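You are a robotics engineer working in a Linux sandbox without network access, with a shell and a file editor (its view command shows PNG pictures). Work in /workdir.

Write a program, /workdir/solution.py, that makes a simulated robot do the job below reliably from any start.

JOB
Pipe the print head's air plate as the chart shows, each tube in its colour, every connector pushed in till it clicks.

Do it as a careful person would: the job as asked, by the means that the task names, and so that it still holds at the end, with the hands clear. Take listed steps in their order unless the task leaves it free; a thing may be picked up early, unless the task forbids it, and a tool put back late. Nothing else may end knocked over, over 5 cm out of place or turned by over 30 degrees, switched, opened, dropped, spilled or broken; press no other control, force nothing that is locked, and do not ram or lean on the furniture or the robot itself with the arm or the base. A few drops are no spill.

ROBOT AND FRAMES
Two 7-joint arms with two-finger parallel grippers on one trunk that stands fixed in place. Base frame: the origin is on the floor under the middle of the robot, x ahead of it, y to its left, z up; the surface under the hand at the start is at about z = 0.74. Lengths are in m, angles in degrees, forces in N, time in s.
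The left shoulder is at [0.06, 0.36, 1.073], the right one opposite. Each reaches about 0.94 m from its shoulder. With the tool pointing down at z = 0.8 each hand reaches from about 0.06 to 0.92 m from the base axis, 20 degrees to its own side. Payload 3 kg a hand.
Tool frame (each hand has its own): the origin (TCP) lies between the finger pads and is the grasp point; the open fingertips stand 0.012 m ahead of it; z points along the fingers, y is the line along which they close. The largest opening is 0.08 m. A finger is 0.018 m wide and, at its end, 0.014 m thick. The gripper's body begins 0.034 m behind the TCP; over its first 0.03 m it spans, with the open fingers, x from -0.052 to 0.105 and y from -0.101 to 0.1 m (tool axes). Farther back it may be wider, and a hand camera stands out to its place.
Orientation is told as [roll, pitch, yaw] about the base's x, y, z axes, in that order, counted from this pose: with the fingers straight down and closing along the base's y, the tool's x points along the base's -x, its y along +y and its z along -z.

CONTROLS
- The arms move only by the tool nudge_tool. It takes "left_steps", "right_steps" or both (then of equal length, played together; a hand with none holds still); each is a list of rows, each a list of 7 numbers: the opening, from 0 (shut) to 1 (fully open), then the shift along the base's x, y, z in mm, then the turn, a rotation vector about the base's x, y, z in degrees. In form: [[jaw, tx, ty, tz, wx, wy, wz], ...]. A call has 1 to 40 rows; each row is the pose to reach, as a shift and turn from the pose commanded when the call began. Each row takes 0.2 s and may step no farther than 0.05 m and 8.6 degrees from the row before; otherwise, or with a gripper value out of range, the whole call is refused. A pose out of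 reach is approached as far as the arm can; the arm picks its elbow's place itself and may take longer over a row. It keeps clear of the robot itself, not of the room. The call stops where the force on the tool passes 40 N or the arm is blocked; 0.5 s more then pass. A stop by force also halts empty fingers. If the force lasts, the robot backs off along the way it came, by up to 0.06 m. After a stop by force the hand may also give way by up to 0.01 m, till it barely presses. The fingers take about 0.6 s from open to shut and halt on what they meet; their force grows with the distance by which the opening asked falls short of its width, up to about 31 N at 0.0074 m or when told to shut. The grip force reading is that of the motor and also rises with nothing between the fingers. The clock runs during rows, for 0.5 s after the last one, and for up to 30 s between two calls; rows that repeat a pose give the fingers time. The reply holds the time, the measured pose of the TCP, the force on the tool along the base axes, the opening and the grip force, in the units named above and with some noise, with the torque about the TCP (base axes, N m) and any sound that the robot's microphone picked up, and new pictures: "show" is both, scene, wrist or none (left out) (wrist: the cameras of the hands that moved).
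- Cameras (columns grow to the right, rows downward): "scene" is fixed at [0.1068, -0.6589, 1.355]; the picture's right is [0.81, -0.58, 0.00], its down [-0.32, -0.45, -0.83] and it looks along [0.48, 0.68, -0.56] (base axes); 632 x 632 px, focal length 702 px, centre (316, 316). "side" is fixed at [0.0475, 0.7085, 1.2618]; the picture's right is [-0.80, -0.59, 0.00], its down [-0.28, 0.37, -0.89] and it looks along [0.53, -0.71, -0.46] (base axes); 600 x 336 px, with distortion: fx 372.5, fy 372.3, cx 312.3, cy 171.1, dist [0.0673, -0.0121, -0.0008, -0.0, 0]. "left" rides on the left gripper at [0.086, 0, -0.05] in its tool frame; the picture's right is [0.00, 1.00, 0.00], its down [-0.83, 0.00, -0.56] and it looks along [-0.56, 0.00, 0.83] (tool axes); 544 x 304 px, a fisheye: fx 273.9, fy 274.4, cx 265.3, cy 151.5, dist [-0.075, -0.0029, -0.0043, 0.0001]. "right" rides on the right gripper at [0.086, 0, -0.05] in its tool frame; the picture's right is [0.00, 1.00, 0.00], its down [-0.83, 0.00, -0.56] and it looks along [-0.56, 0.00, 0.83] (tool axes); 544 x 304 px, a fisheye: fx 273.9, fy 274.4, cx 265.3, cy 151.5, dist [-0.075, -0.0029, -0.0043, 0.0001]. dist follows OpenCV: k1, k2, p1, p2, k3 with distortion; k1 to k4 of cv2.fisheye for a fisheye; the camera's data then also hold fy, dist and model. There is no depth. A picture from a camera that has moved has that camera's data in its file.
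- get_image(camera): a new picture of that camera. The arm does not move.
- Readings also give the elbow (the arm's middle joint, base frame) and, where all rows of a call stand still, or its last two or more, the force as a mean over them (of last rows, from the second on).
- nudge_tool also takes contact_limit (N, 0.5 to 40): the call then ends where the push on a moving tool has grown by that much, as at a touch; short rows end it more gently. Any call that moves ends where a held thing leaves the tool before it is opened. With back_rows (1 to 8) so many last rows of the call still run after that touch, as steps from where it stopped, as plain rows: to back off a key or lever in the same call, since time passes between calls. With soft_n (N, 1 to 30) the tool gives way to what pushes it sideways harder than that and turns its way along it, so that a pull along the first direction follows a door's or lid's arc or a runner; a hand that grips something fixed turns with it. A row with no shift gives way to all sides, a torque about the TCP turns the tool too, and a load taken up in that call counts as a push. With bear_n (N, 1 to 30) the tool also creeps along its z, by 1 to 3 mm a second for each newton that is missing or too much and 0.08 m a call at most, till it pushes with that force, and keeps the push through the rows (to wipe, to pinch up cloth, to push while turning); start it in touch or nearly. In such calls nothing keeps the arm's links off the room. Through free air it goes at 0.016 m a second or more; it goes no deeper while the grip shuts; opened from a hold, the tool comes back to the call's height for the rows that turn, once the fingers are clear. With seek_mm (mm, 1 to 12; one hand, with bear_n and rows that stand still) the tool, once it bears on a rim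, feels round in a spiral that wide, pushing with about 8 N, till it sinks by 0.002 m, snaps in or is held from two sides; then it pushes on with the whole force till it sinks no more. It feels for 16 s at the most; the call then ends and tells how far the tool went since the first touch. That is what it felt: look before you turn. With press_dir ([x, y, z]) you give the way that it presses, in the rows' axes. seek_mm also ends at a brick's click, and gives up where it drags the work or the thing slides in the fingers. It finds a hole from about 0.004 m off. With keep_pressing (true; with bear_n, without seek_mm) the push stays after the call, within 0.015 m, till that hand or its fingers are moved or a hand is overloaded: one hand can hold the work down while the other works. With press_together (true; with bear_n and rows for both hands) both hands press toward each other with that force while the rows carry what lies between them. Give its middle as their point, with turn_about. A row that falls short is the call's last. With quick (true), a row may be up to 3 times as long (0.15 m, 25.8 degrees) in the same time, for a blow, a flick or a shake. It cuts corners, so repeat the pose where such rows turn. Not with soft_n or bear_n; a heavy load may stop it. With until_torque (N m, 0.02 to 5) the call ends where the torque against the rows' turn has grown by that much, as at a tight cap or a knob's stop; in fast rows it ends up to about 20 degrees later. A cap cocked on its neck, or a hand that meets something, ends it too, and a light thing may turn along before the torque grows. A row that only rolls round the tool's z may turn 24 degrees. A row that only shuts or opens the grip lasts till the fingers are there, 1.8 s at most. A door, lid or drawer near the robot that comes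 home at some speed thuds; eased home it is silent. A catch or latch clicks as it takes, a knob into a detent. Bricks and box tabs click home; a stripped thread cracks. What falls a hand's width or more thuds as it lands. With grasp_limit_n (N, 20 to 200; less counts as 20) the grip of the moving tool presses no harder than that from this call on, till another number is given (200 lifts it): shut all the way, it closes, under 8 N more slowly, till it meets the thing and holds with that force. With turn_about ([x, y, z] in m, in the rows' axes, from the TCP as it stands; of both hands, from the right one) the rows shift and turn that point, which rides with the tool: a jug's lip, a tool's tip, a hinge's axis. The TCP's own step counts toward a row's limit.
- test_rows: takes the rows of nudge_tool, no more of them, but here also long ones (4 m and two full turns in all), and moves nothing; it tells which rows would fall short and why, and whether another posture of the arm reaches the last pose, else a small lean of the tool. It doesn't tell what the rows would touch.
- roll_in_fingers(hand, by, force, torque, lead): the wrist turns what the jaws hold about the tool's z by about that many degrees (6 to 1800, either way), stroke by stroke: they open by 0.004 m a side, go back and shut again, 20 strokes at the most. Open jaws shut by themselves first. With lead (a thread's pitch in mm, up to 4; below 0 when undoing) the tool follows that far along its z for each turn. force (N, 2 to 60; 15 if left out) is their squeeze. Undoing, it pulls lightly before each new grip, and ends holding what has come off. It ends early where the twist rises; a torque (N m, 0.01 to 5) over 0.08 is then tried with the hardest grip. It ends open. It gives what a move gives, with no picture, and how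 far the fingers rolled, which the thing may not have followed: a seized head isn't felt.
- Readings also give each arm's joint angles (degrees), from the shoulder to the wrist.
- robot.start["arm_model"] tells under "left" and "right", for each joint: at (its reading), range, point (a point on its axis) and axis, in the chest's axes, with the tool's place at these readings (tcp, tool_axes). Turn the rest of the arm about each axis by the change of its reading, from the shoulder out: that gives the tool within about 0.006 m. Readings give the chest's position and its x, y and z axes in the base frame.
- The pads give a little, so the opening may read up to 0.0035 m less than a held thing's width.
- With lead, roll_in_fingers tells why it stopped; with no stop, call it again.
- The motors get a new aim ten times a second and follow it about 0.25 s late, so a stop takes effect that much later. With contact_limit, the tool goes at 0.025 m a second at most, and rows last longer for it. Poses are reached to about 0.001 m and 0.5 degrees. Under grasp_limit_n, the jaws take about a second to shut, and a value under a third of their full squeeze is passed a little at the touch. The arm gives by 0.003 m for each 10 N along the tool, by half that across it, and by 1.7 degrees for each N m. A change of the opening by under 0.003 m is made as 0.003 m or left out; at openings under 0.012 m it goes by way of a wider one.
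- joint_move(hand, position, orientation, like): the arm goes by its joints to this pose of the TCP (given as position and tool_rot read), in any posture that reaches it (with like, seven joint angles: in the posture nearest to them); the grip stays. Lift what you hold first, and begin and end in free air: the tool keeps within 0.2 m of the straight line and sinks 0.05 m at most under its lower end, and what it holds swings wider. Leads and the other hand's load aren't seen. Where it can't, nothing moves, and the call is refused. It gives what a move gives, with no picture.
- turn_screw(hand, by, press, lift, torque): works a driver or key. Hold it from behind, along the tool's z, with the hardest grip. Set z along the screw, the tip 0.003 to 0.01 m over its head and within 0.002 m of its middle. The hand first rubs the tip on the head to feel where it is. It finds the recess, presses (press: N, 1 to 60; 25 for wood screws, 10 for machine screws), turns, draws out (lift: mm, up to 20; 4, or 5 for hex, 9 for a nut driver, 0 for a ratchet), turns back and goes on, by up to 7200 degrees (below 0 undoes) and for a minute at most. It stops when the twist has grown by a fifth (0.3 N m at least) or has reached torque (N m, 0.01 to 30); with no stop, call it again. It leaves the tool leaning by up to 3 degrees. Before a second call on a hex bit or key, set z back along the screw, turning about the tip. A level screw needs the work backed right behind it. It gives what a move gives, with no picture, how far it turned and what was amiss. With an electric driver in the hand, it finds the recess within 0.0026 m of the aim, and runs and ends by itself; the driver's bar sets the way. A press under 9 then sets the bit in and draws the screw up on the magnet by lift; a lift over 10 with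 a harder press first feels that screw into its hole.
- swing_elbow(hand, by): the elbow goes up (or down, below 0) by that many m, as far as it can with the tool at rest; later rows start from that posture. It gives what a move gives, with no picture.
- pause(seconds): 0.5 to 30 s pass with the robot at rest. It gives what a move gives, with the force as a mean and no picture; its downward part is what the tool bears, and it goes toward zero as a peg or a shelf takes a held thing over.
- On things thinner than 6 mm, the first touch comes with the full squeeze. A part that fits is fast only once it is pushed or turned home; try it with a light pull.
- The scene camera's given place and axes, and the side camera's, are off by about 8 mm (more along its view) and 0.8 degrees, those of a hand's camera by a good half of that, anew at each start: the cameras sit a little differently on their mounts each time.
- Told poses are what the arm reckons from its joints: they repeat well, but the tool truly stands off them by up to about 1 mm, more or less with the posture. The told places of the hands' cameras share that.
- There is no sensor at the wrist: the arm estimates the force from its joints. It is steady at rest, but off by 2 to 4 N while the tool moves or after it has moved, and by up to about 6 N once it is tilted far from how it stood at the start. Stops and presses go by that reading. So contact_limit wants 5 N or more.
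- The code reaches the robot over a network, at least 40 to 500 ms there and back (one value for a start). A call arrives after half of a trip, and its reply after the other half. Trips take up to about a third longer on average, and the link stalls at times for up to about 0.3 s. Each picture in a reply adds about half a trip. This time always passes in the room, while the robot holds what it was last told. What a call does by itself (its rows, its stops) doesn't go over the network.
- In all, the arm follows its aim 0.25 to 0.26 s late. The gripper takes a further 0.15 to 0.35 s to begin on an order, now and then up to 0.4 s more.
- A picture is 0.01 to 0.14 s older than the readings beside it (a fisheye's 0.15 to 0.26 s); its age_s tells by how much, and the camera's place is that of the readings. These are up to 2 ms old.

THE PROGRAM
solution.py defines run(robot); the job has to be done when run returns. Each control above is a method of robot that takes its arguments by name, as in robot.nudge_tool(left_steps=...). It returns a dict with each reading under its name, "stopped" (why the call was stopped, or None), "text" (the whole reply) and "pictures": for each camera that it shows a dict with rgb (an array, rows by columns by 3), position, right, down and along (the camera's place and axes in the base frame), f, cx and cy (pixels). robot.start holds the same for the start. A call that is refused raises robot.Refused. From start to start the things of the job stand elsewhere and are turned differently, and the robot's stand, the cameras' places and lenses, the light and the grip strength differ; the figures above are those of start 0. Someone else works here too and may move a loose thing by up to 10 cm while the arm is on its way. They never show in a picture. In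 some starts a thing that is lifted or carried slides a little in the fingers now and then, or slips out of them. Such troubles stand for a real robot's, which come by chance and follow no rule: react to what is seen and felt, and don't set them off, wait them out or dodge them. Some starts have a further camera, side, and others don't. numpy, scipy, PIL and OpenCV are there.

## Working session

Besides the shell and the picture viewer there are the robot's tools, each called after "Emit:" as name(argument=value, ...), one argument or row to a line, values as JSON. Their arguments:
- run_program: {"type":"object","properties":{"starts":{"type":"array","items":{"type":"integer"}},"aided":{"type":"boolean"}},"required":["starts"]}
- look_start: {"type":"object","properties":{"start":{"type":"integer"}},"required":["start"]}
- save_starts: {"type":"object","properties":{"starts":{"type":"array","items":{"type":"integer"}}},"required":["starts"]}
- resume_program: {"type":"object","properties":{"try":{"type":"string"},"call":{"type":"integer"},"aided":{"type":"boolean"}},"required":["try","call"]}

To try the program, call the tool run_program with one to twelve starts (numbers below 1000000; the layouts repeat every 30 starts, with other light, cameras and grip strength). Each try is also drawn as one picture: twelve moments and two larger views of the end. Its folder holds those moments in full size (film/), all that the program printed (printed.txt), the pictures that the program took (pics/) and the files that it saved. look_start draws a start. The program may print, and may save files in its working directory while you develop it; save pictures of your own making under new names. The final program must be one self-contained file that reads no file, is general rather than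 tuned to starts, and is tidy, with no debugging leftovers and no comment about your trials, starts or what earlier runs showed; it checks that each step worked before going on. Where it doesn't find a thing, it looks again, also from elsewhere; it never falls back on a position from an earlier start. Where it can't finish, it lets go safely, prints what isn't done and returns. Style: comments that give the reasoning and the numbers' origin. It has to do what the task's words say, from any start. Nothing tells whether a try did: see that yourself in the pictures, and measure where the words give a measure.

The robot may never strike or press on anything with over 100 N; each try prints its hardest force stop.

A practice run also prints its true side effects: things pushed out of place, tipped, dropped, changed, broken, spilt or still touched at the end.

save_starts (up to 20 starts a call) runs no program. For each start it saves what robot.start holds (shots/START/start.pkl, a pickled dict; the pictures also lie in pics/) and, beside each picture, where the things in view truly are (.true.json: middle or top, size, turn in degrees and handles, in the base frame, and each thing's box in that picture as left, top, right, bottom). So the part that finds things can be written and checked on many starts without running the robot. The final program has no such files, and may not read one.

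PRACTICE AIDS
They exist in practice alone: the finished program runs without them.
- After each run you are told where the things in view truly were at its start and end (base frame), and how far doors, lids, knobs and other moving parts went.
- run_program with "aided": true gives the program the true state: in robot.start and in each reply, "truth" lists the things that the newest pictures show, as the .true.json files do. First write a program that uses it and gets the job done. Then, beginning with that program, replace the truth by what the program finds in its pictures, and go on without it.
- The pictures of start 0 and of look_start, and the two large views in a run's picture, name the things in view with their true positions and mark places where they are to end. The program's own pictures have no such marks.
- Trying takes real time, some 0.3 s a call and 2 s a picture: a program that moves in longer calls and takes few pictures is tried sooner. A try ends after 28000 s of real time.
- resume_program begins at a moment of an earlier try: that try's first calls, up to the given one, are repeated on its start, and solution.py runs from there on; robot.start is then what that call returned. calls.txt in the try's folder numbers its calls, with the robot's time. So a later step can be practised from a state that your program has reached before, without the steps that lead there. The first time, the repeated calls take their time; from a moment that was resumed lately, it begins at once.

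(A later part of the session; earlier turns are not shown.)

```bash
cd /workdir && cat src/d_table.py src/e_fit.py src/dbg.py
```

```text
# ---------------------------------------------------------------- tubes on the table

# A connector, along its axis from the middle of its coloured barrel: a metal stem ahead, a metal
# taper behind, and from there the tube.
BARREL_HALF, BARREL_RADIUS = 0.013, 0.0065
CONNECTOR_HALF, STEM_RADIUS = 0.023, 0.0025
TUBE_RADIUS, TUBE_LENGTH = 0.002, 0.33
CELL = 0.001        # of the table's map


def likeness(rgb, colour, brightness):
    """How much each pixel has a tube's colour, from 0 to 1. Ratios make it independent of the
    light; the table's tan has a red excess of about 0.2, the orange tubes' one of 0.55."""
    red, green, blue = rgb[..., 0], rgb[..., 1], rgb[..., 2]
    if colour == "green":
        value = (green - np.maximum(red, blue)) / (green + 0.1 * brightness) / 0.35
    elif colour == "orange":
        value = ((red - np.maximum(green, blue)) / (red + 0.1 * brightness) - 0.25) / 0.25
    else:
        value = (1.0 - rgb.max(axis=-1) / brightness) / 0.55 - 2 * np.abs(green - red) / brightness
    return np.clip(value, 0, 1).astype(np.float32)


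class TableMap:
    """What one picture shows of the table round a place, as seen from straight above."""

    def __init__(self, picture, middle, half):
        grid = level_grid([middle[0], middle[1], TABLE + 0.004], half, CELL)
        self.corner, self.seen = grid[0, 0], picture.shows(grid)
        rgb = picture.sample(grid)
        # The table is what most of the picture's warm pixels have in common.
        warm = self.seen & (rgb[..., 0] > 1.25 * rgb[..., 2])
        top = np.median(rgb[warm if warm.any() else self.seen], axis=0)
        self.like = {colour: likeness(rgb, colour, top.mean()) * self.seen for colour in ("black", "green", "orange")}
        ratio = np.log((cv2.GaussianBlur(rgb, (0, 0), 1.5) + 2) / (top + 2))
        # A shadow dims all three colours alike and by less than half.
        self.foreign = (np.ptp(ratio, axis=-1) > 0.2) | (ratio.mean(axis=-1) < -0.6)
        self.bulk = cv2.morphologyEx(self.foreign.astype(np.uint8), cv2.MORPH_OPEN, np.ones((21, 21))) & self.seen

    def read(self, image, points):
        cells = (np.asarray(points)[..., :2] - self.corner[:2]) / CELL
        return ndimage.map_coordinates(image, np.moveaxis(cells, -1, 0), order=1, output=np.float32)

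    def ridge(self, colour):
        """Bright on thin lines of the colour, dark on areas of it."""
        like = self.like[colour]
        return like - cv2.morphologyEx(like, cv2.MORPH_OPEN, np.ones((9, 9)))

    def barrels(self, colour):
        """(middle, axis) of each patch of the colour that has a barrel's size."""
        core = cv2.morphologyEx((self.like[colour] > 0.6).astype(np.uint8), cv2.MORPH_OPEN,
                                (disc(-1, 3.6, 1, 4) > 0.01).astype(np.uint8))
        labels, count = ndimage.label(core)
        for label in range(1, count + 1):
            cells = np.argwhere(labels == label)
            spread, axes = np.linalg.eigh(np.cov(cells.T))
            width, length = np.sqrt(12 * spread) * CELL
            if 0.008 < width < 0.019 and 0.018 < length < 0.036:
                yield self.corner + np.r_[cells.mean(axis=0) * CELL, 0], np.r_[axes[:, 1], 0]

    def trace(self, colour, start, direction, length):
        """Follows a tube in steps of 5 mm, keeping the forty best ways, so that it gets across
        places where another tube lies on it. Gives the points and how clearly each is seen."""
        ridge = self.ridge(colour)
        paths, headings, scores = start[None, None], np.radians([bearing_of(direction)]), np.zeros(1)
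        bends = np.radians([-26, -16, -8, -3, 0, 3, 8, 16, 26])
        for _ in range(round(length / 0.005)):
            heading = (headings[:, None] + bends).ravel()
            parent = np.repeat(np.arange(len(paths)), len(bends))
            ahead = paths[parent, -1] + 0.005 * np.stack([np.cos(heading), np.sin(heading), 0 * heading], axis=-1)
            score = scores[parent] + self.read(ridge, ahead) - 1.5 * np.tile(bends, len(paths)) ** 2
            order = np.argsort(-score)
            alike = np.round(np.c_[ahead[order, :2] / 0.001, heading[order] / 0.1])
            keep = order[np.sort(np.unique(alike, axis=0, return_index=True)[1])[:40]]
            paths = np.concatenate([paths[parent[keep]], ahead[keep, None]], axis=1)
            headings, scores = heading[keep], score[keep]
        return paths[0], self.read(ridge, paths[0])

    def tubes(self, colour):
        """For each connector of the colour, the course of its tube, from the end of its taper."""
        for middle, axis in self.barrels(colour):
            starts = [(middle + way * CONNECTOR_HALF, way) for way in (axis, -axis)]
            clarity = [self.trace(colour, *start, 0.04)[1][1:].mean() for start in starts]
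            if max(clarity) > 0.3:
                yield self.trace(colour, *starts[np.argmax(clarity)], TUBE_LENGTH - 0.02)


def box(x_range, y_range, step):
    """Points that fill a level rectangle."""
    x, y = (np.arange(low, high + step / 2, step) for low, high in (x_range, y_range))
    return np.stack(np.broadcast_arrays(x[:, None], y[None, :], 0.0), axis=-1).reshape(-1, 3)


SIDE = {"left": 1, "right": -1}
SHOULDER = {"left": np.array([0.06, 0.36, 1.073]), "right": np.array([0.06, -0.36, 1.073])}
NEAR = 0.3          # nearer to its shoulder than this, a hand gets down to the table only with the elbow turned in
PINCH_OPENING = 0.013
# What a hand that points down covers, in its tool's x and y: the open fingers, and its body with
# the camera, which come down to 5 cm over the table.
FINGER_AREA = np.r_[box((-0.011, 0.011), (0.006, 0.022), 0.002), box((-0.011, 0.011), (-0.022, -0.006), 0.002)]
BODY_AREA = np.r_[box((-0.03, 0.03), (-0.105, 0.105), 0.005), box((-0.055, 0.12), (-0.025, 0.025), 0.005)]


def best_pinch(table, plate, hand, colour, from_end, failed):
    """Where best to pinch a tube of the colour. from_end is the least, the best and the most distance
    from a barrel's middle; failed are points that did not work. The left hand has its camera on the
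    side of the longer part, the right one on the other side. Gives the point, the hand's yaw, the
    tube's course round the point and that distance; or None."""
    best_cost, best = 80, None
    others = np.max([like for name, like in table.like.items() if name != colour], axis=0)
    near_others, foreign = cv2.dilate(others, np.ones((9, 9))), table.foreign.astype(np.uint8)
    first, wanted, last = (round((distance - CONNECTOR_HALF) / 0.005) for distance in from_end)
    for path, clarity in table.tubes(colour):
        if plate.covers(path[0]):
            continue
        # A gap in the tube that has another colour is a tube lying on top, which would be dragged.
        # A tube that itself lies on another is best taken first.
        covered = np.sum((clarity < 0.3) & (table.read(others, path) > 0.5))
        layer = 1 if covered else -1 if table.read(near_others, path).max() > 0.7 else 0
        for index in range(first, last + 1):
            point = path[index]
            if clarity[:index + 3].mean() < 0.25 or clarity[index - 1:index + 2].min() < 0.2:
                continue
            forward = bearing_of((path[index - 2] - path[index + 2]) * SIDE[hand])
            distance = np.linalg.norm((point - SHOULDER[hand])[:2])
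            # The wrist turns 164 degrees either way from the middle of its range, which moves with the elbow.
            middle = bearing_of(point - SHOULDER[hand]) + (20 if distance < NEAR else -45) * SIDE[hand]
            for skew in (0, -12, 12, -24, 24):
                yaw = (forward + skew - middle + 180) % 360 - 180 + middle
                axes = tool_axes(0, 0, yaw)
                fingers, body = point + FINGER_AREA @ axes.T, point + BODY_AREA @ axes.T
                # What is not table in front of the plate is the floor, which is no obstacle.
                blocked = table.read(table.bulk, body) * (body[:, 0] > plate.middle[0] - 0.15)
                cost = (150 * table.read(foreign, fingers).mean() + 150 * blocked.mean()
                        + layer + 0.25 * abs(index - wanted) + 0.04 * abs(skew)
                        + 0.4 * max(abs(yaw - middle) - 140, 0)
                        + 100 * max(distance - 0.74, NEAR - distance, 0)
                        + sum(4 * (np.linalg.norm(point - other) < 0.015) for other in failed))
                if cost < best_cost:
                    best_cost, best = cost, (point, yaw, path[index - 4:index + 5], CONNECTOR_HALF + 0.005 * index)
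    dbg.say("  best", hand, colour, best_cost, *(best or ())[:2], *(best or ())[3:])  #DBG
    return best


def tube_offset(picture, colour, course, across):
    """How far across its course a tube lies in a close picture, or None if it is not there."""
    table, shifts = TableMap(picture, course.mean(axis=0), 0.06), np.arange(-0.008, 0.0081, 0.0005)
    clarity = table.read(ndimage.gaussian_filter(table.ridge(colour), 1), course + shifts[:, None, None] * across)
    clarity = clarity.mean(axis=1)
    dbg.say("  over", shifts[clarity.argmax()] * 1000, clarity.max())  #DBG
    return shifts[clarity.argmax()] * across if clarity.max() > 0.45 else None

# ---------------------------------------------------------------- a connector in the air

class Connector:
    """The middle of a connector's barrel, and the way its stem points."""

    def __init__(self, middle, axis):
        self.middle, self.axis = np.asarray(middle, float), unit(axis)

    def along(self, distance):
        return self.middle + np.multiply.outer(distance, self.axis)

    def facing(self, picture):
        """The two directions square to the axis: across the picture, and towards the camera."""
        across = unit(np.cross(self.axis, picture.eye - self.middle))
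        return across, np.cross(across, self.axis)

    def changed(self, change):
        return Connector(self.middle + change[:3], self.axis + change[3:])


def colour_map(picture, colour):
    """The likeness of each pixel. A black barrel has a quarter of the table's brightness, and the
    metal at its ends over a half."""
    brightness = np.percentile(picture.rgb.mean(axis=-1), 70)
    if colour == "black":
        return np.clip(np.log(brightness / (picture.rgb.max(axis=-1) + 1)) / np.log(5), 0, 1).astype(np.float32)
    return likeness(picture.rgb, colour, brightness)


def spot_connector(pictures, colour, guess, reach):
    """The place within reach of guess where every picture has a barrel's patch of the colour,
    with other colours at its sides and ends. Gives the connector and its score, up to 1."""
    likes = [colour_map(picture, colour) for picture in pictures]
    for reach, step in ((reach, 0.003), (0.005, 0.001)):
        span = np.arange(-reach, reach + step / 2, step)
        places = guess.middle + np.stack(np.meshgrid(span, span, span), axis=-1).reshape(len(span) ** 2, -1, 3)
        scores = []
        for picture, like in zip(pictures, likes):
            across = guess.facing(picture)[0]

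            def mean_at(alongs, acrosses):
                return np.mean([picture.sample(places + (a * guess.axis + b * across) / 1000, like)
                                for a in alongs for b in acrosses], axis=0)

            sides = np.maximum(mean_at((-7, 0, 7), (-10,)), mean_at((-7, 0, 7), (10,)))
            fit = mean_at((-10, -4, 4, 10), (-3, 3)) - (sides + mean_at((-16, 16), (-4, 0, 4))) / 2
            scores.append(fit * picture.shows(places))
        # Connectors that are already in their ports don't count.
        score = (np.min(scores, axis=0) + np.mean(scores, axis=0)) / 2 * (places[..., 2] > COLLAR_TOP + 0.06)
        guess = Connector(places.reshape(-1, 3)[score.argmax()], guess.axis)
    return guess, score.max()


def spot_tube(pictures, colour, guess):
    """Where an upright tube passes the level of guess, within 3 cm of it; or None."""
    places, ridges = level_grid(guess, 0.03, 0.0005), []
    for picture in pictures:
        like, across = colour_map(picture, colour), unit(np.cross(UP, picture.eye - guess))
        middle, *sides = (picture.sample(places + across * aside, like) for aside in (0, -0.004, 0.004))
        ridges.append(middle - np.maximum(*sides))
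    score = ndimage.gaussian_filter(np.min(ridges, axis=0), 2)
    dbg.say("  tube", dbg.n, (places.reshape(-1, 3)[score.argmax()] - guess) * 1000, score.max())  #DBG
    return places.reshape(-1, 3)[score.argmax()] if score.max() > 0.25 else None


# The sides of a connector's outline: where along the axis, the radius there, and whether it has
# the tube's colour. Stem and tube lie far from the middle, so they tell the tilt best.
SIDES = np.array([(at, BARREL_RADIUS, 1) for at in np.linspace(-0.0105, 0.0105, 12)]
                 + [(at, STEM_RADIUS, 0) for at in np.linspace(0.017, 0.0205, 5)]
                 + [(at, TUBE_RADIUS, 1) for at in np.linspace(-0.026, -0.031, 6)])


def outline(connector, picture, reference):
    """Points on the outline as a picture sees it, the way out of the connector at each, and
    whether it has the tube's colour there. reference settles which rims are on the outline."""
    across, front = connector.facing(picture)
    parts = []
    for way in (-1, 1):
        parts.append((connector.along(SIDES[:, 0]) + way * SIDES[:, 1:2] * across, way * across, SIDES[:, 2]))
        # Of an end that faces the camera, the far rim is the outline; the metal hides its middle.
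        far = way * reference.axis @ (picture.eye - reference.along(way * BARREL_HALF)) > 0
        angles = np.radians([-60, -52, 52, 60] if far else [-45, -27, -9, 9, 27, 45])[:, None]
        rim = np.sin(angles) * across + np.cos(angles) * (-front if far else front)
        end = connector.along(way * BARREL_HALF) + BARREL_RADIUS * rim
        parts.append((end, way * connector.axis, np.ones(len(end))))
    points = np.concatenate([part[0] for part in parts])
    normals = np.concatenate([np.broadcast_to(part[1], part[0].shape) for part in parts])
    return points, normals, np.concatenate([part[2] for part in parts]) > 0


def find_edges(picture, like, points, normals, coloured, reach):
    """For each point, the pixel within reach along its normal where the colour changes most.
    Gives the pixels, the normals in the picture, and whether there is an edge of the right kind."""
    pixels = picture.project(points)
    outward = picture.project(points + normals * 1e-4) - pixels
    outward /= np.linalg.norm(outward, axis=1, keepdims=True)
    steps = np.arange(-reach - 2, reach + 2.01, 0.125)
    lines = (pixels[:, None] + outward[:, None] * steps[:, None]).astype(np.float32)
    colours, likes = (cv2.remap(image, lines[..., 0], lines[..., 1], cv2.INTER_CUBIC) for image in (picture.rgb, like))
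    change = np.linalg.norm(ndimage.gaussian_filter1d(colours, 5, axis=1, order=1), axis=-1)
    # Only true peaks count, so that the slope of a stronger edge nearby is not taken for one.
    change *= change == ndimage.maximum_filter1d(change, 5, axis=1)
    leaving = likes[:, :-32] - likes[:, 32:]
    strength = change[:, 16:-16] * np.where(coloured[:, None], np.clip(leaving - 0.1, 0, 0.3), 0.3)
    found = (strength.max(axis=1) > 0.05) & picture.shows(points)
    return pixels + outward * steps[16 + strength.argmax(axis=1), None], outward, found


def fit_connector(pictures, colour, start):
    """Fits the outline to its edges in the pictures. Gives the connector and the share of its
    outline that lies within a pixel of an edge."""
    likes = [colour_map(picture, colour) for picture in pictures]
    # Connectors hang much alike, and a black one's faint edges say less about its tilt than that.
    leeway = np.array([0.01] * 3 + [0.015 if colour == "black" else 0.04] * 3)
    connector, state = start, np.zeros(6)
    for reach in (6, 4, 3, 2, 1.5):
        edges = [find_edges(picture, like, *outline(connector, picture, connector), reach)
                 for picture, like in zip(pictures, likes)]

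        def misfit(state):
            moved = start.changed(leeway * state)
            errors = [found * np.sum((picture.project(outline(moved, picture, connector)[0]) - pixels) * outward, 1)
                      for picture, (pixels, outward, found) in zip(pictures, edges)]
            return np.concatenate(errors + [0.5 * state])

        result = least_squares(misfit, state, loss="soft_l1", f_scale=0.5)
        state = result.x
        connector = start.changed(leeway * state)
    return connector, np.mean(np.concatenate([found for _, _, found in edges]) & (np.abs(result.fun[:-6]) < 1))


def fit_any_tilt(pictures, colour, start):
    """The same, also for a connector that a kink in its tube has tilted far from start."""
    best = fit_connector(pictures, colour, start)
    for tilt in (20, 45):
        if best[1] < 0.75:
            starts = (Connector(start.middle, turn(level(way) * tilt) @ start.axis) for way in range(0, 360, 45))
            best = max(best, *(fit_connector(pictures, colour, other) for other in starts), key=lambda fit: fit[1])
    return best


def measure_held(picture, colour, guess, sideways, both_ends=False):
    """A connector in the fingers, which keep it in the camera's plane; sideways is that plane's
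    normal. The barrel's ends stand out against the metal: where they are gives its height, and
    how long it looks its distance. One end will do for the height, unless both_ends are asked for."""
    front = unit(np.cross(sideways, guess.axis))
    front *= np.sign(front @ (picture.eye - guess.middle))
    alongs = np.arange(-0.03, 0.03, 0.0001)
    line = guess.along(alongs) + front * BARREL_RADIUS
    strip = line[:, None] + np.linspace(-0.0012, 0.0012, 5)[:, None] * sideways
    change = np.linalg.norm(ndimage.gaussian_filter1d(picture.sample(strip).mean(axis=1), 3, axis=0, order=1), axis=1)
    change *= (change == ndimage.maximum_filter1d(change, 5)) * picture.shows(line, margin=1)
    like = ndimage.gaussian_filter1d(picture.sample(strip, colour_map(picture, colour)).mean(axis=1), 3)
    rise, filled = np.roll(like, -9) - np.roll(like, 9), ndimage.uniform_filter1d(like, 100) > 0.45
    tops = change * np.clip(rise - 0.12, 0, 1) * np.roll(filled, -55) * (alongs < 0)
    bottoms = change * np.clip(-rise - 0.12, 0, 1) * np.roll(filled, 55) * (alongs > 0)
    # A length that is off by 2 mm stands for 7.5 mm in distance, which is all the fingers allow.
    length = alongs[None, :] - alongs[:, None]
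    pairs = np.outer(tops, bottoms) * (np.abs(length - 2 * BARREL_HALF + 0.0004) < 0.002)
    if pairs.max() > 0.25 * tops.max() * bottoms.max():
        top, bottom = np.unravel_index(pairs.argmax(), pairs.shape)
        rims = picture.eye + ((line[top] + line[bottom]) / 2 - picture.eye) * 0.0258 / length[top, bottom]
        return Connector(rims - front * BARREL_RADIUS, guess.axis)
    # The top may lie past the picture's edge, the bottom behind another tube.
    for edges, way in ((tops, 1), (bottoms, -1)):
        if not both_ends and edges.max() > 0.25 * max(tops.max(), bottoms.max()):
            return Connector(guess.along(alongs[edges.argmax()] + way * BARREL_HALF), guess.axis)
    return None
import pickle, time, os
class dbg:
    n=0; t0=time.time(); truth=[]; tag=''; out=None
    def say(*a):
        s=' '.join(str(x.round(3 if np.abs(x).max()<1.5 else 1).tolist()).replace(', ',',') if isinstance(x,np.ndarray) else str(round(float(x),4)) if isinstance(x,(float,np.floating)) else str(x) for x in a)
        if os.path.basename(os.getcwd())=='workdir': print(s)
        else: open('log.txt','a').write(s+'\n')
    def reply(rig):
        r=rig.reply; dbg.n+=1
        if 'truth' in r and r['truth']: dbg.truth=r['truth']
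        h=[l for l in r['text'].splitlines() if l.startswith('heard')]
        if r['stopped'] or h: dbg.say('   call',dbg.n,r['clock'],'STOP',str(r['stopped'])[11:80],h)
        for l in r['text'].splitlines():
            if 'out of reach' in l: dbg.say('   call',dbg.n,'SHORT',l[:5],l[l.find('('):][:110])
    def goal(rig,goals):
        for h,(p,R) in goals.items():
            e=0 if p is None else np.linalg.norm(rig.place(h)-p); a=0 if R is None else np.degrees(Rotation.from_matrix(R@rig.axes(h).T).magnitude())
            if e>0.004 or a>2: dbg.say('   call',dbg.n,'OFF',h,round(e,4),round(a,1),np.round(rig.reply[h+'_joint angles']).astype(int))
    def picture(rig,hand,r,data):
        dbg.n+=1
        if r.get('truth'): dbg.truth=r['truth']
        pickle.dump(dict(data=data,trim=rig.trim[hand],hand=hand,tag=dbg.tag,truth=r.get('truth'),reply={k:v for k,v in rig.reply.items() if k not in('pictures','truth','arm_model')}),open(f'p{dbg.n:03d}.pkl','wb'))
    def state(rig,t):
        r=rig.reply
        dbg.say(t,'call',dbg.n,'t',r['clock'],'real',int(time.time()-dbg.t0),*[f"{h[0]} {rig.place(h).round(3).tolist()} {np.round(r[h+'_tool_rot']).astype(int).tolist()} op {rig.opening(h)} q {np.round(r[h+'_joint angles']).astype(int).tolist()}".replace(', ',',') for h in('left','right')])
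    def scene(rig,name):
        r=rig.robot.get_image(camera='scene'); dbg.n+=1; cv2.imwrite(f's{dbg.n:03d}_{name}.png',r['pictures']['scene']['rgb'][...,::-1])
    def near(p):
        ts=[t for t in dbg.truth if 'connector' in t['name']]
        if not ts: return ''
        t=min(ts,key=lambda t:np.linalg.norm(np.array(t['centre'])-p)); d=np.array(t['centre'])-p
        return f"true {(d*1000).round(1).tolist()} tilt {t['tilt']}" if np.linalg.norm(d)<.03 else ''
    def held(rig,held,port=None):
        p,R=rig.place('right'),rig.axes('right')
        if not held: return dbg.say('   held none',dbg.n,dbg.near(p),'op',rig.opening('right'))
        dbg.say('   held',dbg.n,np.array([held.middle@held.axis,held.middle@np.cross([0,1,0],held.axis)])*1e3+0.,*([] if port is None else ['tip',(p+R@held.along(CONNECTOR_HALF)-port)*1000,rig.heard[7:]]),dbg.near(p+R@held.middle),'op',rig.opening('right'))

    def leans(piper,t=''):
        r=piper.rig.robot.get_image(camera='scene'); dbg.n+=1; cv2.imwrite(f's{dbg.n:03d}_lean.png',r['pictures']['scene']['rgb'][...,::-1]); o=[]
        for x in r.get('truth') or []:
            if 'air tube' in x['name'] and .8<x['top_z'] :
                b=[]
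                for col,f,s in CHART:
                    if col in x['name']:
                        a,c=piper.plate.port(f),piper.plate.port(s); u=unit(a-c); d=np.array(x['centre'])-(a+c)/2; b.append((np.linalg.norm(d[:2])+(0 if s in piper.seated else 1),s,d@np.cross(UP,u)))
                _,s,y=min(b); o.append(f"{s}:{y*1000:.0f}/{(x['top_z']-.832)*1000:.0f}")
        dbg.say('  LEAN',dbg.n,t,*sorted(o))
    def restore(robot,run,seated=(),jaw=(1,1)):
        p=Piper(robot); m,yaw,p.rig.trim=pickle.load(open(f'/workdir/runs/{run}/cal.pkl','rb')); p.plate=Plate(m,yaw); p.seated={s:p.plate.port(s) for s in seated}; p.rig.jaw=dict(zip(('left','right'),jaw))
        pickle.dump((m,yaw,p.rig.trim),open('cal.pkl','wb')); return p
```

```bash
cd /workdir && cat src/c_plate.py; cat t52.py; cat dry.py; ls runs | tail -30
```

```text
# ---------------------------------------------------------------- the plate

TABLE = 0.74
COLLAR_TOP = TABLE + 0.056
# The ports' blue collars, (x, y) from the middle of the plate, as measured on it.
PORTS = {
    "AIR": (-0.0755, 0.1143), "P": (-0.0733, 0.0434),
    "1A": (-0.049, -0.0258), "1B": (-0.086, -0.0258),
    "2A": (-0.049, -0.0878), "2B": (-0.086, -0.0878),
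    "3A": (-0.049, -0.1498), "3B": (-0.086, -0.1498),
    "SQUEEGEE DOWN": (0.078, 0.1588), "SQUEEGEE UP": (0.078, 0.0948),
    "FLOOD DOWN": (0.078, 0.0368), "FLOOD UP": (0.078, -0.0272),
    "LIFT DOWN": (0.078, -0.0852), "LIFT UP": (0.078, -0.1492),
}


class Plate:
    """Where the plate lies: its middle at the collars' height, and its turn in degrees."""

    def __init__(self, middle, yaw):
        self.middle, self.yaw = np.array(middle, float), yaw

    def at(self, x, y, z=0.0):
        return self.middle + turn(UP * self.yaw) @ [x, y, z]

    def port(self, name):
        return self.at(*PORTS[name])

    def covers(self, point):
        return np.all(np.abs((point - self.middle) @ turn(UP * self.yaw))[:2] < (0.125, 0.175))


def blueness(picture, points):
    colours = picture.sample(points)
    return np.maximum(colours[..., 2] - colours[..., 0], 0) / picture.rgb.mean()


def disc(inner, outer, step, size):
    """A soft-edged ring on a square of pixels, as weights that sum to one."""
    offsets = np.arange(-size, size + 1) * step
    radius = np.hypot(offsets[:, None], offsets[None, :])
    ring = np.clip((outer - radius) / step + 0.5, 0, 1) * np.clip((radius - inner) / step + 0.5, 0, 1)
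    return (ring / ring.sum()).astype(np.float32)


def spot_plate(picture):
    """The plate roughly, from one picture: the place where its pattern of collars fits best."""
    step, margin = 0.001, 220
    grid = level_grid([0.56, -0.07, COLLAR_TOP], (0.36, 0.46), step)
    collar = disc(0.004, 0.007, step, 11) - disc(0.008, 0.011, step, 11)
    # Clipped, so that one very blue thing does not outweigh several collars.
    fit = np.clip(cv2.filter2D(blueness(picture, grid), -1, collar), 0, 0.2) * picture.shows(grid) / 0.2
    fit = np.pad(cv2.dilate(fit, np.ones((3, 3))), margin)
    rows, columns = grid.shape[:2]
    best_count, best = 8, None
    for yaw in range(-20, 21):
        offsets = np.round(np.array(list(PORTS.values())) @ turn(UP * yaw)[:2, :2].T / step).astype(int) + margin
        count = sum(fit[i:i + rows, j:j + columns] for i, j in offsets)
        count = cv2.blur(count, (3, 3))
        if count.max() > best_count:
            best_count, best = count.max(), Plate(grid[np.unravel_index(count.argmax(), count.shape)], yaw)
    return best


def find_collar(picture, guess, reach):
    """The centre of the collar's top near guess, on the level of guess, or None. The top is a
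    blue ring from 4 to 7 mm radius round a grey middle. Only its inner edge is matched, since
    the outer one melts into whatever lies behind it."""
    step, size = 0.00025, 23
    sight = picture.eye - guess
    pixel = np.linalg.norm(sight) / picture.focal[0]
    if not picture.shows(guess, margin=10) or unit(sight)[2] < 0.6:
        return None
    grid = level_grid(guess, reach + size * step, step)
    blue = blueness(picture, grid)
    mask = (disc(-1, 0.0056, step, size) > 0).astype(np.float32)
    ring = cv2.GaussianBlur(disc(0.0037, 0.0075, step, 2 * size), (0, 0), 1.2 * pixel / step)[size:-size, size:-size]
    ring = ring / ring.max()
    match = np.nan_to_num(cv2.matchTemplate(blue, ring, cv2.TM_CCOEFF_NORMED, mask=mask), posinf=0, neginf=0)
    centred = (ring - ring[mask > 0].mean()) * mask
    match[cv2.matchTemplate(blue, centred, cv2.TM_CCORR) < 0.15 * (centred ** 2).sum()] = 0
    i, j = np.unravel_index(match.argmax(), match.shape)
    around = match[max(i - 1, 0):i + 2, max(j - 1, 0):j + 2]
    if match[i, j] < 0.8 or around.shape != (3, 3) or not around.all():
        return None
    peak = [(a - c) / (2 * (a - 2 * b + c)) for a, b, c in (around[:, 1], around[1])]
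    return grid[i + size, j + size] + np.r_[peak, 0] * step


def calibrate(rig, plate, pictures):
    """Fits the plate's pose and both cameras' trims to the collars in all pictures. The hands are
    turned differently in each, which tells an error of a camera's mount from one of the plate."""
    hands = list(pictures)
    prior = np.array([0.005] * 3 + [0.01] * 3)     # about how far a camera is off
    state = np.r_[plate.middle, plate.yaw, np.concatenate([rig.trim[hand] for hand in hands])]

    def apply(state):
        for k, hand in enumerate(hands):
            rig.trim[hand] = state[4 + 6 * k:10 + 6 * k].copy()
            for picture in pictures[hand]:
                picture.set_trim(rig.trim[hand])
        return Plate(state[:3], state[3])

    def misfit(state):
        fitted = apply(state)
        errors = [picture.project(fitted.port(name)) - pixel for picture, name, pixel in seen]
        return np.concatenate(errors + [0.3 * rig.trim[hand] / prior for hand in hands])

    for reach in (0.016, 0.005, 0.003):
        plate, seen = apply(state), []
        for picture in sum(pictures.values(), []):
            for name in PORTS:
                centre = find_collar(picture, plate.port(name), reach)
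                if centre is not None:
                    seen.append((picture, name, picture.project(centre)))
        if len(seen) < 5 * sum(map(len, pictures.values())):
            return None
        result = least_squares(misfit, state, loss="soft_l1", f_scale=0.5, x_scale="jac")
        state = result.x
    dbg.say("calibrated", len(seen), np.median(np.abs(result.fun)).round(2), state[:4].round(4), *[(rig.trim[hand] * 1000).round(1) for hand in hands])  #DBG
    return apply(state) if np.median(np.abs(result.fun)) < 0.6 else None


def meeting_point(rays, guess):
    """The point nearest to the rays, each (origin, direction), leaning to guess where they leave it open."""
    weight, total = 0.05 * np.eye(3), 0.05 * guess
    for origin, direction in rays:
        off_ray = np.eye(3) - np.outer(direction, direction)
        weight, total = weight + off_ray, total + off_ray @ origin
    return np.linalg.solve(weight, total)
from off import *
run='runs/046_start56'; m,yaw,trim=pickle.load(open(run+'/cal.pkl','rb')); pl=Plate(m,yaw); ims=[]
rs=[r for r in recs(run,'table','right') if r['n']>552]
for r,spot in list(zip(rs,[(0, 0.32), (0.12, 0.25), (-0.08, 0.25), (0, 0.46)]*2))[:4]:
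    mid=np.r_[pl.at(spot[0],-spot[1])[:2],TABLE]; pic=P(r); t=TableMap(pic,mid,(0.36,0.24))
    grid=level_grid([mid[0],mid[1],TABLE+.004],(0.36,0.24),CELL); im=u8(pic.sample(grid))
    core=cv2.morphologyEx((t.like['green']>0.6).astype(np.uint8),cv2.MORPH_OPEN,(disc(-1,3.6,1,4)>0.01).astype(np.uint8)); L,n=ndimage.label(core); o=[]
    for l in range(1,n+1):
        c=np.argwhere(L==l); o.append((np.sqrt(12*np.linalg.eigvalsh(np.cov(c.T))).round(1).tolist(),(t.corner[:2]+c.mean(0)*CELL).round(3).tolist()))
    print(r['n'],o,[ (p[0].round(3).tolist(),round(float(c.mean()),2)) for p,c in t.tubes('green')])
    i,j=((np.array([.44,-.38])-t.corner[:2])/CELL).astype(int); sl=np.s_[max(i-100,0):i+100,max(j-130,0):j+130]
    a=np.zeros((200,260,3),np.uint8); b=a.copy(); x=im[sl]; a[:x.shape[0],:x.shape[1]]=x; y=u8(np.dstack([t.foreign*120,t.like['green']*255,core*255]))[sl]; b[:y.shape[0],:y.shape[1]]=y
    ims.append(up(np.vstack([a,b]),1.5))
save('v/a.png',mont(ims,4))
from kin import *
import core
def hand_spheres(op):
    S=[]
    for s in (1,-1):
        S+=[(0,s*(op/2+8),4,10),(0,s*(op/2+12),-10,11),(0,s*(op/2+18),-26,13)]
    S+=[(0,y,z,23) for y in range(-78,79,13) for z in (-60,-78)]
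    S+=[(-40,y,z,13) for y in(-5,5) for z in (-50,-60,-70)]+[(98,0,-64,20)]+[(x,0,-98+(x-35)*.5,7) for x in (40,55,70,85)]
    S+=[(0,0,z,45) for z in range(-135,-251,-19)]+[(-48,-48,-128,22),(-35,-35,-130,24)]
    return np.array(S,float)/1000
def arm_spheres(h,q,op):
    tcp,A,ax,pt=fk(h,q,True); S=hand_spheres(op*1000); out=[np.c_[tcp+S[:,:3]@A.T,S[:,3]]]
    w=pt[4]; out.append([[*(w+ax[5]*t),.058] for t in(-.035,0,.035)]); out.append([[*(w-ax[4]*t*np.sign(ax[4]@(w-pt[3]))),.06] for t in np.arange(.05,.39,.05)])
    return np.concatenate(out)
def gap(a,b):
    D=np.linalg.norm(a[:,None,:3]-b[None,:,:3],axis=-1)-a[:,None,3]-b[None,:,3]; i,j=np.unravel_index(D.argmin(),D.shape); return D.min(),i,j
_t=np.linspace(0,1,16)[:,None]
def fore(q):
    a,b=(fk(h,q[h],True)[3] for h in('left','right'))
    return np.linalg.norm((a[3]+_t*(a[4]-a[3]))[:,None]-(b[3]+_t*(b[4]-b[3]))[None],axis=-1).min()
class DryRig:
    def __init__(s,start):
        s.q={h:np.array(start[h+'_joint angles'],float) for h in('left','right')}; s.jaw={'left':1,'right':1}; s.op={'left':.08,'right':.08}; s.heard=''; s.log=[]; s.trim={}; s.reply={}; s.n=0
    def place(s,h): return fk(h,s.q[h])[0]
    def axes(s,h): return fk(h,s.q[h])[1]
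    def opening(s,h): return s.op[h]
    def move(s,goals,hold=0,stride=0,swing=0,**k):
        if 'seek_mm' in k: s.heard+='snap'
        P0={h:fk(h,s.q[h]) for h in goals}; G={h:(P0[h][0] if p is None else np.array(p,float),P0[h][1] if R is None else R) for h,(p,R) in goals.items()}
        W={h:Rotation.from_matrix(G[h][1]@P0[h][1].T).as_rotvec() for h in G}
        n=int(max(max(np.linalg.norm(G[h][0]-P0[h][0])/.03,np.degrees(np.linalg.norm(W[h]))/6) for h in G))+1
        f=sys._getframe(1)
        while f.f_code.co_name in('go','set_jaw','stem_to','park','<listcomp>'): f=f.f_back
        where=f'{f.f_code.co_name}:{f.f_lineno}'
        for h in G:
            if s.jaw[h]>0: s.op[h]=s.jaw[h]*.08
        for t in np.arange(1,n+1)/n:
            for h in G: s.q[h]=step_to(h,s.q[h],P0[h][0]+(G[h][0]-P0[h][0])*t,Rotation.from_rotvec(W[h]*t).as_matrix()@P0[h][1],1)
            L,Rr=(arm_spheres(h,s.q[h],s.op[h]) for h in('left','right'))
            s.log.append((where,dbg.tube,gap(L,Rr),{h:s.q[h].copy() for h in G},{h:np.linalg.norm(s.place(h)-G[h][0]) if t==1 else 0 for h in G},fore(s.q)))
        return True
    def go(s,hand,place=None,axes=None,**k): return s.move({hand:(place,axes)},**k)
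    def set_jaw(s,h,o): s.jaw[h]=o/.08; s.op[h]=o if o else (.012 if sys._getframe(1).f_code.co_name=='take' else .0027)
    def settle(s,h,p,o,q): s.go(h,p,tool_axes(*o)); s.q[h]=step_to(h,q,*fk(h,s.q[h]))
    def wait(s,t): pass
    def force(s,h): return np.zeros(3)
    def joints(s,h): return s.q[h]
    def raise_elbow(s,h): pass
    def look(s,h): return None
core.spot_tube=lambda p,c,g:g
for n in("say","state","scene","held","leans"): setattr(dbg,n,lambda *a:None)
core.Piper.in_hand=lambda s,c,h,p=None,**k:h
HK=1
core.tube_offset=lambda *a:np.zeros(3)
core.TableMap=lambda *a:None; core.find_collar=lambda *a:None

def swivel(h,deg):
    q=step_to(h,[0,-30,0,140,0,70,-90 if h=='left' else -80],np.array(PARK[h][0]),PARK[h][1])
    def ang(q):
        pt=fk(h,q,True)[3]; a=unit(pt[4]-pt[0]); e=pt[3]-pt[0]; side=unit(np.cross(UP,a))*(1 if h=='left' else -1); return np.degrees(np.arctan2(e@side,e@np.cross(a,np.cross(UP,a))/np.linalg.norm(np.cross(UP,a))))
    for _ in range(300):
        d=deg-ang(q)
        if abs(d)<.3: break
        tcp,A,ax,pt=fk(h,q,True); n=np.linalg.svd(np.r_[np.cross(ax,tcp-pt).T,ax.T])[2][-1]
        n*=np.sign((ang(q+n*.1)-ang(q))*d); q=step_to(h,q+n*min(abs(d),3),np.array(PARK[h][0]),PARK[h][1],1)
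    return q.round().astype(int).tolist()
def dry(mid,which=range(7)):
    p=Piper.__new__(Piper); p.rig=DryRig({h+'_joint angles':POSTURE[h] for h in POSTURE}); p.plate=Plate([*mid,COLLAR_TOP],0); p.seated={}; p.origin={}; dbg.tube=''
    def bp(T,plate,hand,colour,fe,failed):
        if hand=='left' and k>=4: return None
        return plate.at(0,.33 if hand=='left' else -.27),-90,None,fe[HK]
    core.best_pinch=bp; core.spot_connector=lambda pics,c,g,r:(g,1); core.fit_any_tilt=lambda pics,c,g:(g,1)
    for k in which: dbg.tube=CHART[k][2]; p.pipe(*CHART[k])
    return p.rig.log
CORNERS=((.47,.035),(.63,.035),(.47,-.17),(.63,-.17))
def report(which=range(7),corners=CORNERS,gapmin=.015,qmin=8,foremin=.235):
    bad={}
    for ci,mid in enumerate(corners):
      for where,tube,(g,i,j),q,e,ff in dry(mid,which):
        tube=f'{ci}:{tube}'; fn=where
        if g<gapmin: bad.setdefault((fn,'gap'),[]).append((round(g*1000),tube,int(i),int(j)))
        if ff<foremin: bad.setdefault((fn,'fore'),[]).append((round(ff*1000),tube))
        for h in q:
            RG=np.array(AM[h]['range']); m=np.minimum(q[h]-RG[:,0],RG[:,1]-q[h])
            if m.min()<qmin: bad.setdefault((fn,f'{h} q{m.argmin()+1}'),[]).append((round(m.min()),tube))
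            if e[h]>.002: bad.setdefault((fn,f'{h} reach'),[]).append((-round(e[h]*1000),tube))
    for k,v in bad.items(): print(' ',*k,min(v),' '.join(sorted({x[1] for x in v})))
if __name__=='__main__':
    for l,r in ((0,0),(15,-10),(30,0)):
        POSTURE['left'],POSTURE['right']=swivel('left',l),swivel('right',r); print('==',l,r,POSTURE); report((0,1,2,4,6))
039_start22
039_start25
039_start7
040_start22
041_start22
042_start22
043_start31
043_start32
043_start33
043_start34
043_start35
043_start36
043_start38
043_start39
043_start40
043_start42
043_start44
044_start39
045_start40
046_start46
046_start47
046_start48
046_start50
046_start51
046_start53
046_start54
046_start56
046_start57
046_start58
046_start59
```

```bash
cd /workdir && cp -r src src_c8 && cut -c1-260 runs/046_start57/log.txt | sed -n '/== SQUEEGEE UP/,/== FLOOD DOWN/p' | head -90
```

```text
== SQUEEGEE UP call 196 t 386.5 real 785 l [0.46,0.36,1.12] [0,0,-90] op 0.05 q [1,-28,0,139,0,69,-90] r [0.46,-0.2,1.12] [0,-10,90] op 0.0011 q [18,-24,0,138,11,64,-76]
  best left orange 0.0 [0.506,0.235,0.744] -79.7428 0.118
  over -0.5 0.6489
   call 205 401.5 STOP row 8 (left hand): the force on the tool changed by as much as was as []
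  pinched call 206 t 403.3 real 801 l [0.505,0.235,0.753] [0,0,-80] op 0.0024 q [10,27,4,142,-11,12,-56] r [0.46,-0.2,1.12] [0,-10,90] op 0.0011 q [18,-24,0,138,11,64,-76]
  locate 216 off [-0.2,-6.6,1.4] tilt [-3.1,2.4] 1.0 0.94 
   held 220 [6.8,-6.1]  op 0.0116
   call 223 SHORT right 1
  elbow 223 [-32.0,9.0,60.0,129.0,41.0,19.0,-71.0]
  port SQUEEGEE UP 2 [-0.1,0.358,0.774] [-6.1,-6.5,-6.5]
   held 230 [7.3,-6.5] tip [-0.4,0.7,1.7]   op 0.0116
   call 232 452.9 STOP row 5 (right hand): it sank and bears again, or is held from two side ['heard: snap']
   held 232 [7.3,-6.5] tip [0.1,1.1,-10.7] snap  op 0.0122
   call 235 458.4 STOP row 4 (right hand): the force on the tool passed its limit at 59 N (t []
TROUBLE a move was stopped: stopped in row 4 (right hand): the force on the tool passed its limit at 59 N (the readings are from after the stop); the commanded pose is now the measured one
 call 235 t 458.4 real 957 l [0.629,-0.03,1.005] [42,0,-155] op 0.0024 q [36,18,-1,113,64,22,-176] r [0.591,-0.12,0.849] [-5,-30,76] op 0.0221 q [-24,32,46,133,16,3,-78]
   call 243 SHORT right (row 1: the arm can't take that pose from this posture; short by 0.0 m and 3.0 degrees)
   call 244 482.7 STOP row 2 (right hand): the force on the tool changed by as much as was a []
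   call 245 484.1 STOP row 4 (right hand): the force on the tool changed by as much as was a []
  CAUGHT call 245 t 484.1 real 1007 l [0.46,0.36,1.12] [0,0,-90] op 0.0502 q [-1,-28,1,140,0,68,-90] r [0.592,-0.121,0.858] [-9,-30,77] op 0.0251 q [-24,31,46,135,16,-1,-77]
   call 249 489.8 STOP row 7 (right hand): the force on the tool changed by as much as was a []
   call 250 491.2 STOP row 4 (right hand): the force on the tool changed by as much as was a []
  CAUGHT call 250 t 491.2 real 1020 l [0.46,0.36,1.12] [0,0,-90] op 0.0502 q [-1,-28,1,140,0,68,-90] r [0.602,-0.13,0.856] [-12,-31,78] op 0.0251 q [-25,34,47,135,14,-4,-78]
   call 254 OFF right 0.0051 0 [-23,38,46,141,13,-13,-77]
   call 255 499.9 STOP row 5 (right hand): the force on the tool changed by as much as was a []
  CAUGHT call 255 t 499.9 real 1038 l [0.46,0.359,1.12] [0,0,-90] op 0.0502 q [-1,-28,0,140,0,68,-90] r [0.555,-0.112,0.827] [-12,-33,80] op 0.0251 q [-26,38,49,141,11,-14,-77]
   call 257 OFF right 0.0051 0 [-22,41,44,136,11,-13,-78]
== SQUEEGEE UP call 264 t 525.5 real 1063 l [0.46,0.36,1.12] [0,0,-90] op 0.0502 q [-1,-28,0,140,0,68,-90] r [0.46,-0.2,1.12] [0,-10,90] op 0.0251 q [18,-24,0,137,10,64,-76]
   call 269 542.7 STOP  ['heard: pop']
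  unplug heard: pop call 269 t 542.7 real 1095 l [0.46,0.36,1.12] [0,0,-90] op 0.0502 q [-1,-28,0,140,0,68,-90] r [0.606,-0.078,0.846] [0,-38,60] op 0.0122 q [25,28,5,120,92,17,-119]
  locate 279 off [6.9,41.7,-23.8] tilt [-7.0,-0.3] 0.95 0.86 
  tube 283 [25.5,-8.0,0.0] 0.5742
  handed call 287 t 581.5 real 1167 l [0.533,0.036,1.179] [-112,90,-42] op 0.0024 q [-8,8,22,117,84,94,56] r [0.499,0.0,1.36] [0,0,70] op 0.0122 q [31,11,10,61,-2,108,-30]
  seesaw call 294 t 590.7 real 1186 l [0.533,0.034,1.229] [0,10,70] op 0.0024 q [2,1,30,95,9,82,100] r [0.476,-0.065,1.079] [1,-80,68] op 0.0122 q [61,-18,-36,149,116,44,-146]
  locate 306 off [-0.2,-2.3,28.6] tilt [-15.3,33.3] 0.53 0.48 
  locate 310 off [-1.6,0.9,26.1] tilt [-19.1,39.5] 0.49 0.72 
   call 313 SHORT right (row 3: the arm would meet the other arm; short by 0.009 m and 0.0 degrees)
   call 313 OFF right 0.0371 0.1 [-24,22,68,102,4,64,-80]
  locate 314 off [2.5,-5.6,5.4] tilt [-17.8,30.3] 0.52 0.45 
  locate 318 off [-68.1,-33.0,89.4] tilt [-9.7,1.2] 0.83 0.71 
  locate 322 off [-0.138,0.392,-0.885] tilt [-8.2,-1.0] 1.0 0.91 
   held 326 [1.8,-8.7]  op 0.0122
  locate 332 off [3.1,1.2,-0.8] tilt [-5.6,0.3] 1.0 0.89 
   held 336 [9.5,-4.8]  op 0.0122
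   call 339 SHORT right 1
  elbow 339 [-39.0,12.0,67.0,130.0,33.0,17.0,-65.0]
  port SQUEEGEE UP 2 [-0.097,0.957,0.442] [-4.8,-5.2,-6.5]
   held 346 [9.5,-5.2] tip [-0.3,-0.2,2.3]   op 0.0122
   call 348 679.7 STOP row 5 (right hand): it sank and bears again, or is held from two side ['heard: snap']
   held 348 [9.5,-5.2] tip [0.5,-0.1,-9.4] snap  op 0.0122
   call 352 687.1 STOP row 5 (right hand): the force on the tool passed its limit at 82 N (t []
TROUBLE a move was stopped: stopped in row 5 (right hand): the force on the tool passed its limit at 82 N (the readings are from after the stop); the commanded pose is now the measured one
 call 352 t 687.1 real 1393 l [0.628,-0.028,0.892] [42,0,-155] op 0.0024 q [24,31,13,110,79,14,-196] r [0.57,-0.188,0.797] [0,-26,98] op 0.0216 q [-36,40,46,130,-6,22,-89]
== SQUEEGEE UP call 366 t 734.7 real 1464 l [0.46,0.36,1.12] [0,0,-90] op 0.0497 q [0,-28,0,140,0,68,-90] r [0.46,-0.2,1.12] [0,-10,90] op 0.0251 q [18,-24,0,137,10,64,-76]
   call 371 752.1 STOP  ['heard: pop']
  unplug heard: pop call 371 t 752.1 real 1501 l [0.46,0.36,1.12] [0,0,-90] op 0.0497 q [0,-28,0,140,0,68,-90] r [0.605,-0.078,0.846] [0,-38,60] op 0.0122 q [24,28,5,120,93,17,-120]
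  locate 381 off [26.6,22.2,6.5] tilt [-38.2,-18.4] 0.45 0.78 
  tube 385 [-2.0,19.5,0.0] 0.6185
  handed call 389 t 792.5 real 1589 l [0.526,0.044,1.209] [140,90,-150] op 0.0027 q [-9,4,21,117,85,96,59] r [0.5,0.0,1.36] [0,0,70] op 0.0122 q [32,12,9,60,-2,109,-29]
  seesaw call 396 t 800.5 real 1607 l [0.525,0.042,1.258] [0,10,70] op 0.0027 q [0,0,31,92,10,86,100] r [0.486,-0.036,1.125] [-2,-80,71] op 0.0122 q [56,-18,-26,144,116,40,-140]
  locate 407 off [-17.7,6.7,39.7] tilt [17.8,-44.9] 0.39 0.54 
  locate 411 off [-16.7,4.3,40.4] tilt [17.4,-42.2] 0.65 0.81 
   call 414 SHORT right (row 3: the arm would meet the other arm; short by 0.018 m and 0.0 degrees)
   call 414 OFF right 0.0454 0.1 [-28,16,71,104,10,65,-82]
  locate 415 off [-0.8,1.6,-1.0] tilt [15.9,-40.4] 0.95 0.9 
   call 416 SHORT right (row 4: the arm would meet the other arm; short by 0.005 m and 3.0 degrees)
   call 416 OFF right 0.0259 17.8 [-11,84,114,87,-73,117,-29]
   call 417 SHORT right (row 1: the arm would meet the other arm; short by 0.01 m and 3.0 degrees)
   call 417 OFF right 0.0603 17.9 [-11,84,114,87,-73,117,-29]
  locate 423 off [-1.6,-1.5,-0.5] tilt [17.5,-40.2] 0.88 0.89 
   call 424 SHORT right (row 4: the arm would meet the other arm; short by 0.011 m and 6.0 degrees)
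   call 424 OFF right 0.0371 20.8 [-14,69,101,84,-59,104,-35]
   call 425 SHORT right (row 1: the arm would meet the other arm; short by 0.009 m and 3.0 degrees)
   call 425 OFF right 0.0656 20.9 [-14,70,101,84,-59,104,-35]
  locate 431 off [-2.2,0.9,-1.6] tilt [17.7,-31.6] 0.88 0.69 
  locate 435 off [-1.7,-0.8,-1.1] tilt [18.3,-40.5] 0.89 0.88 
  locate 439 off [0.437,-0.14,-0.18] tilt [18.3,-39.9] 0.89 0.89 
   call 440 SHORT right (row 5: the arm would meet the other arm; short by 0.013 m and 8.0 degrees)
   call 440 OFF right 0.0257 15.1 [-11,68,98,81,-57,109,-31]
   call 441 SHORT right (row 1: the arm would meet the other arm; short by 0.01 m and 3.0 degrees)
   call 441 OFF right 0.0586 15.1 [-11,68,98,81,-57,109,-31]
  locate 447 off [-0.6,-1.7,-1.4] tilt [19.2,-40.3] 0.86 0.88 
   call 448 SHORT right (row 5: the arm would meet the other arm; short by 0.003 m and 2.0 degrees)
   call 448 OFF right 0.0166 8.7 [-11,64,96,84,-59,109,-33]
   call 449 SHORT right (row 1: the arm would meet the other arm; short by 0.009 m and 1.0 degrees)
   call 449 OFF right 0.0546 8.8 [-11,64,96,84,-59,109,-33]
   call 452 SHORT right (row 1: the arm would meet the other arm; short by 0.009 m and 3.0 degrees)
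   call 452 OFF right 0.0791 30.4 [-16,66,98,92,-58,104,-31]
  locate 455 off [-0.925,-1.353,0.157] tilt [2.0,-26.2] 0.79 0.59 
  locate 459 off [-2.4,-0.5,-1.6] tilt [19.1,-39.5] 0.9 0.86 
```

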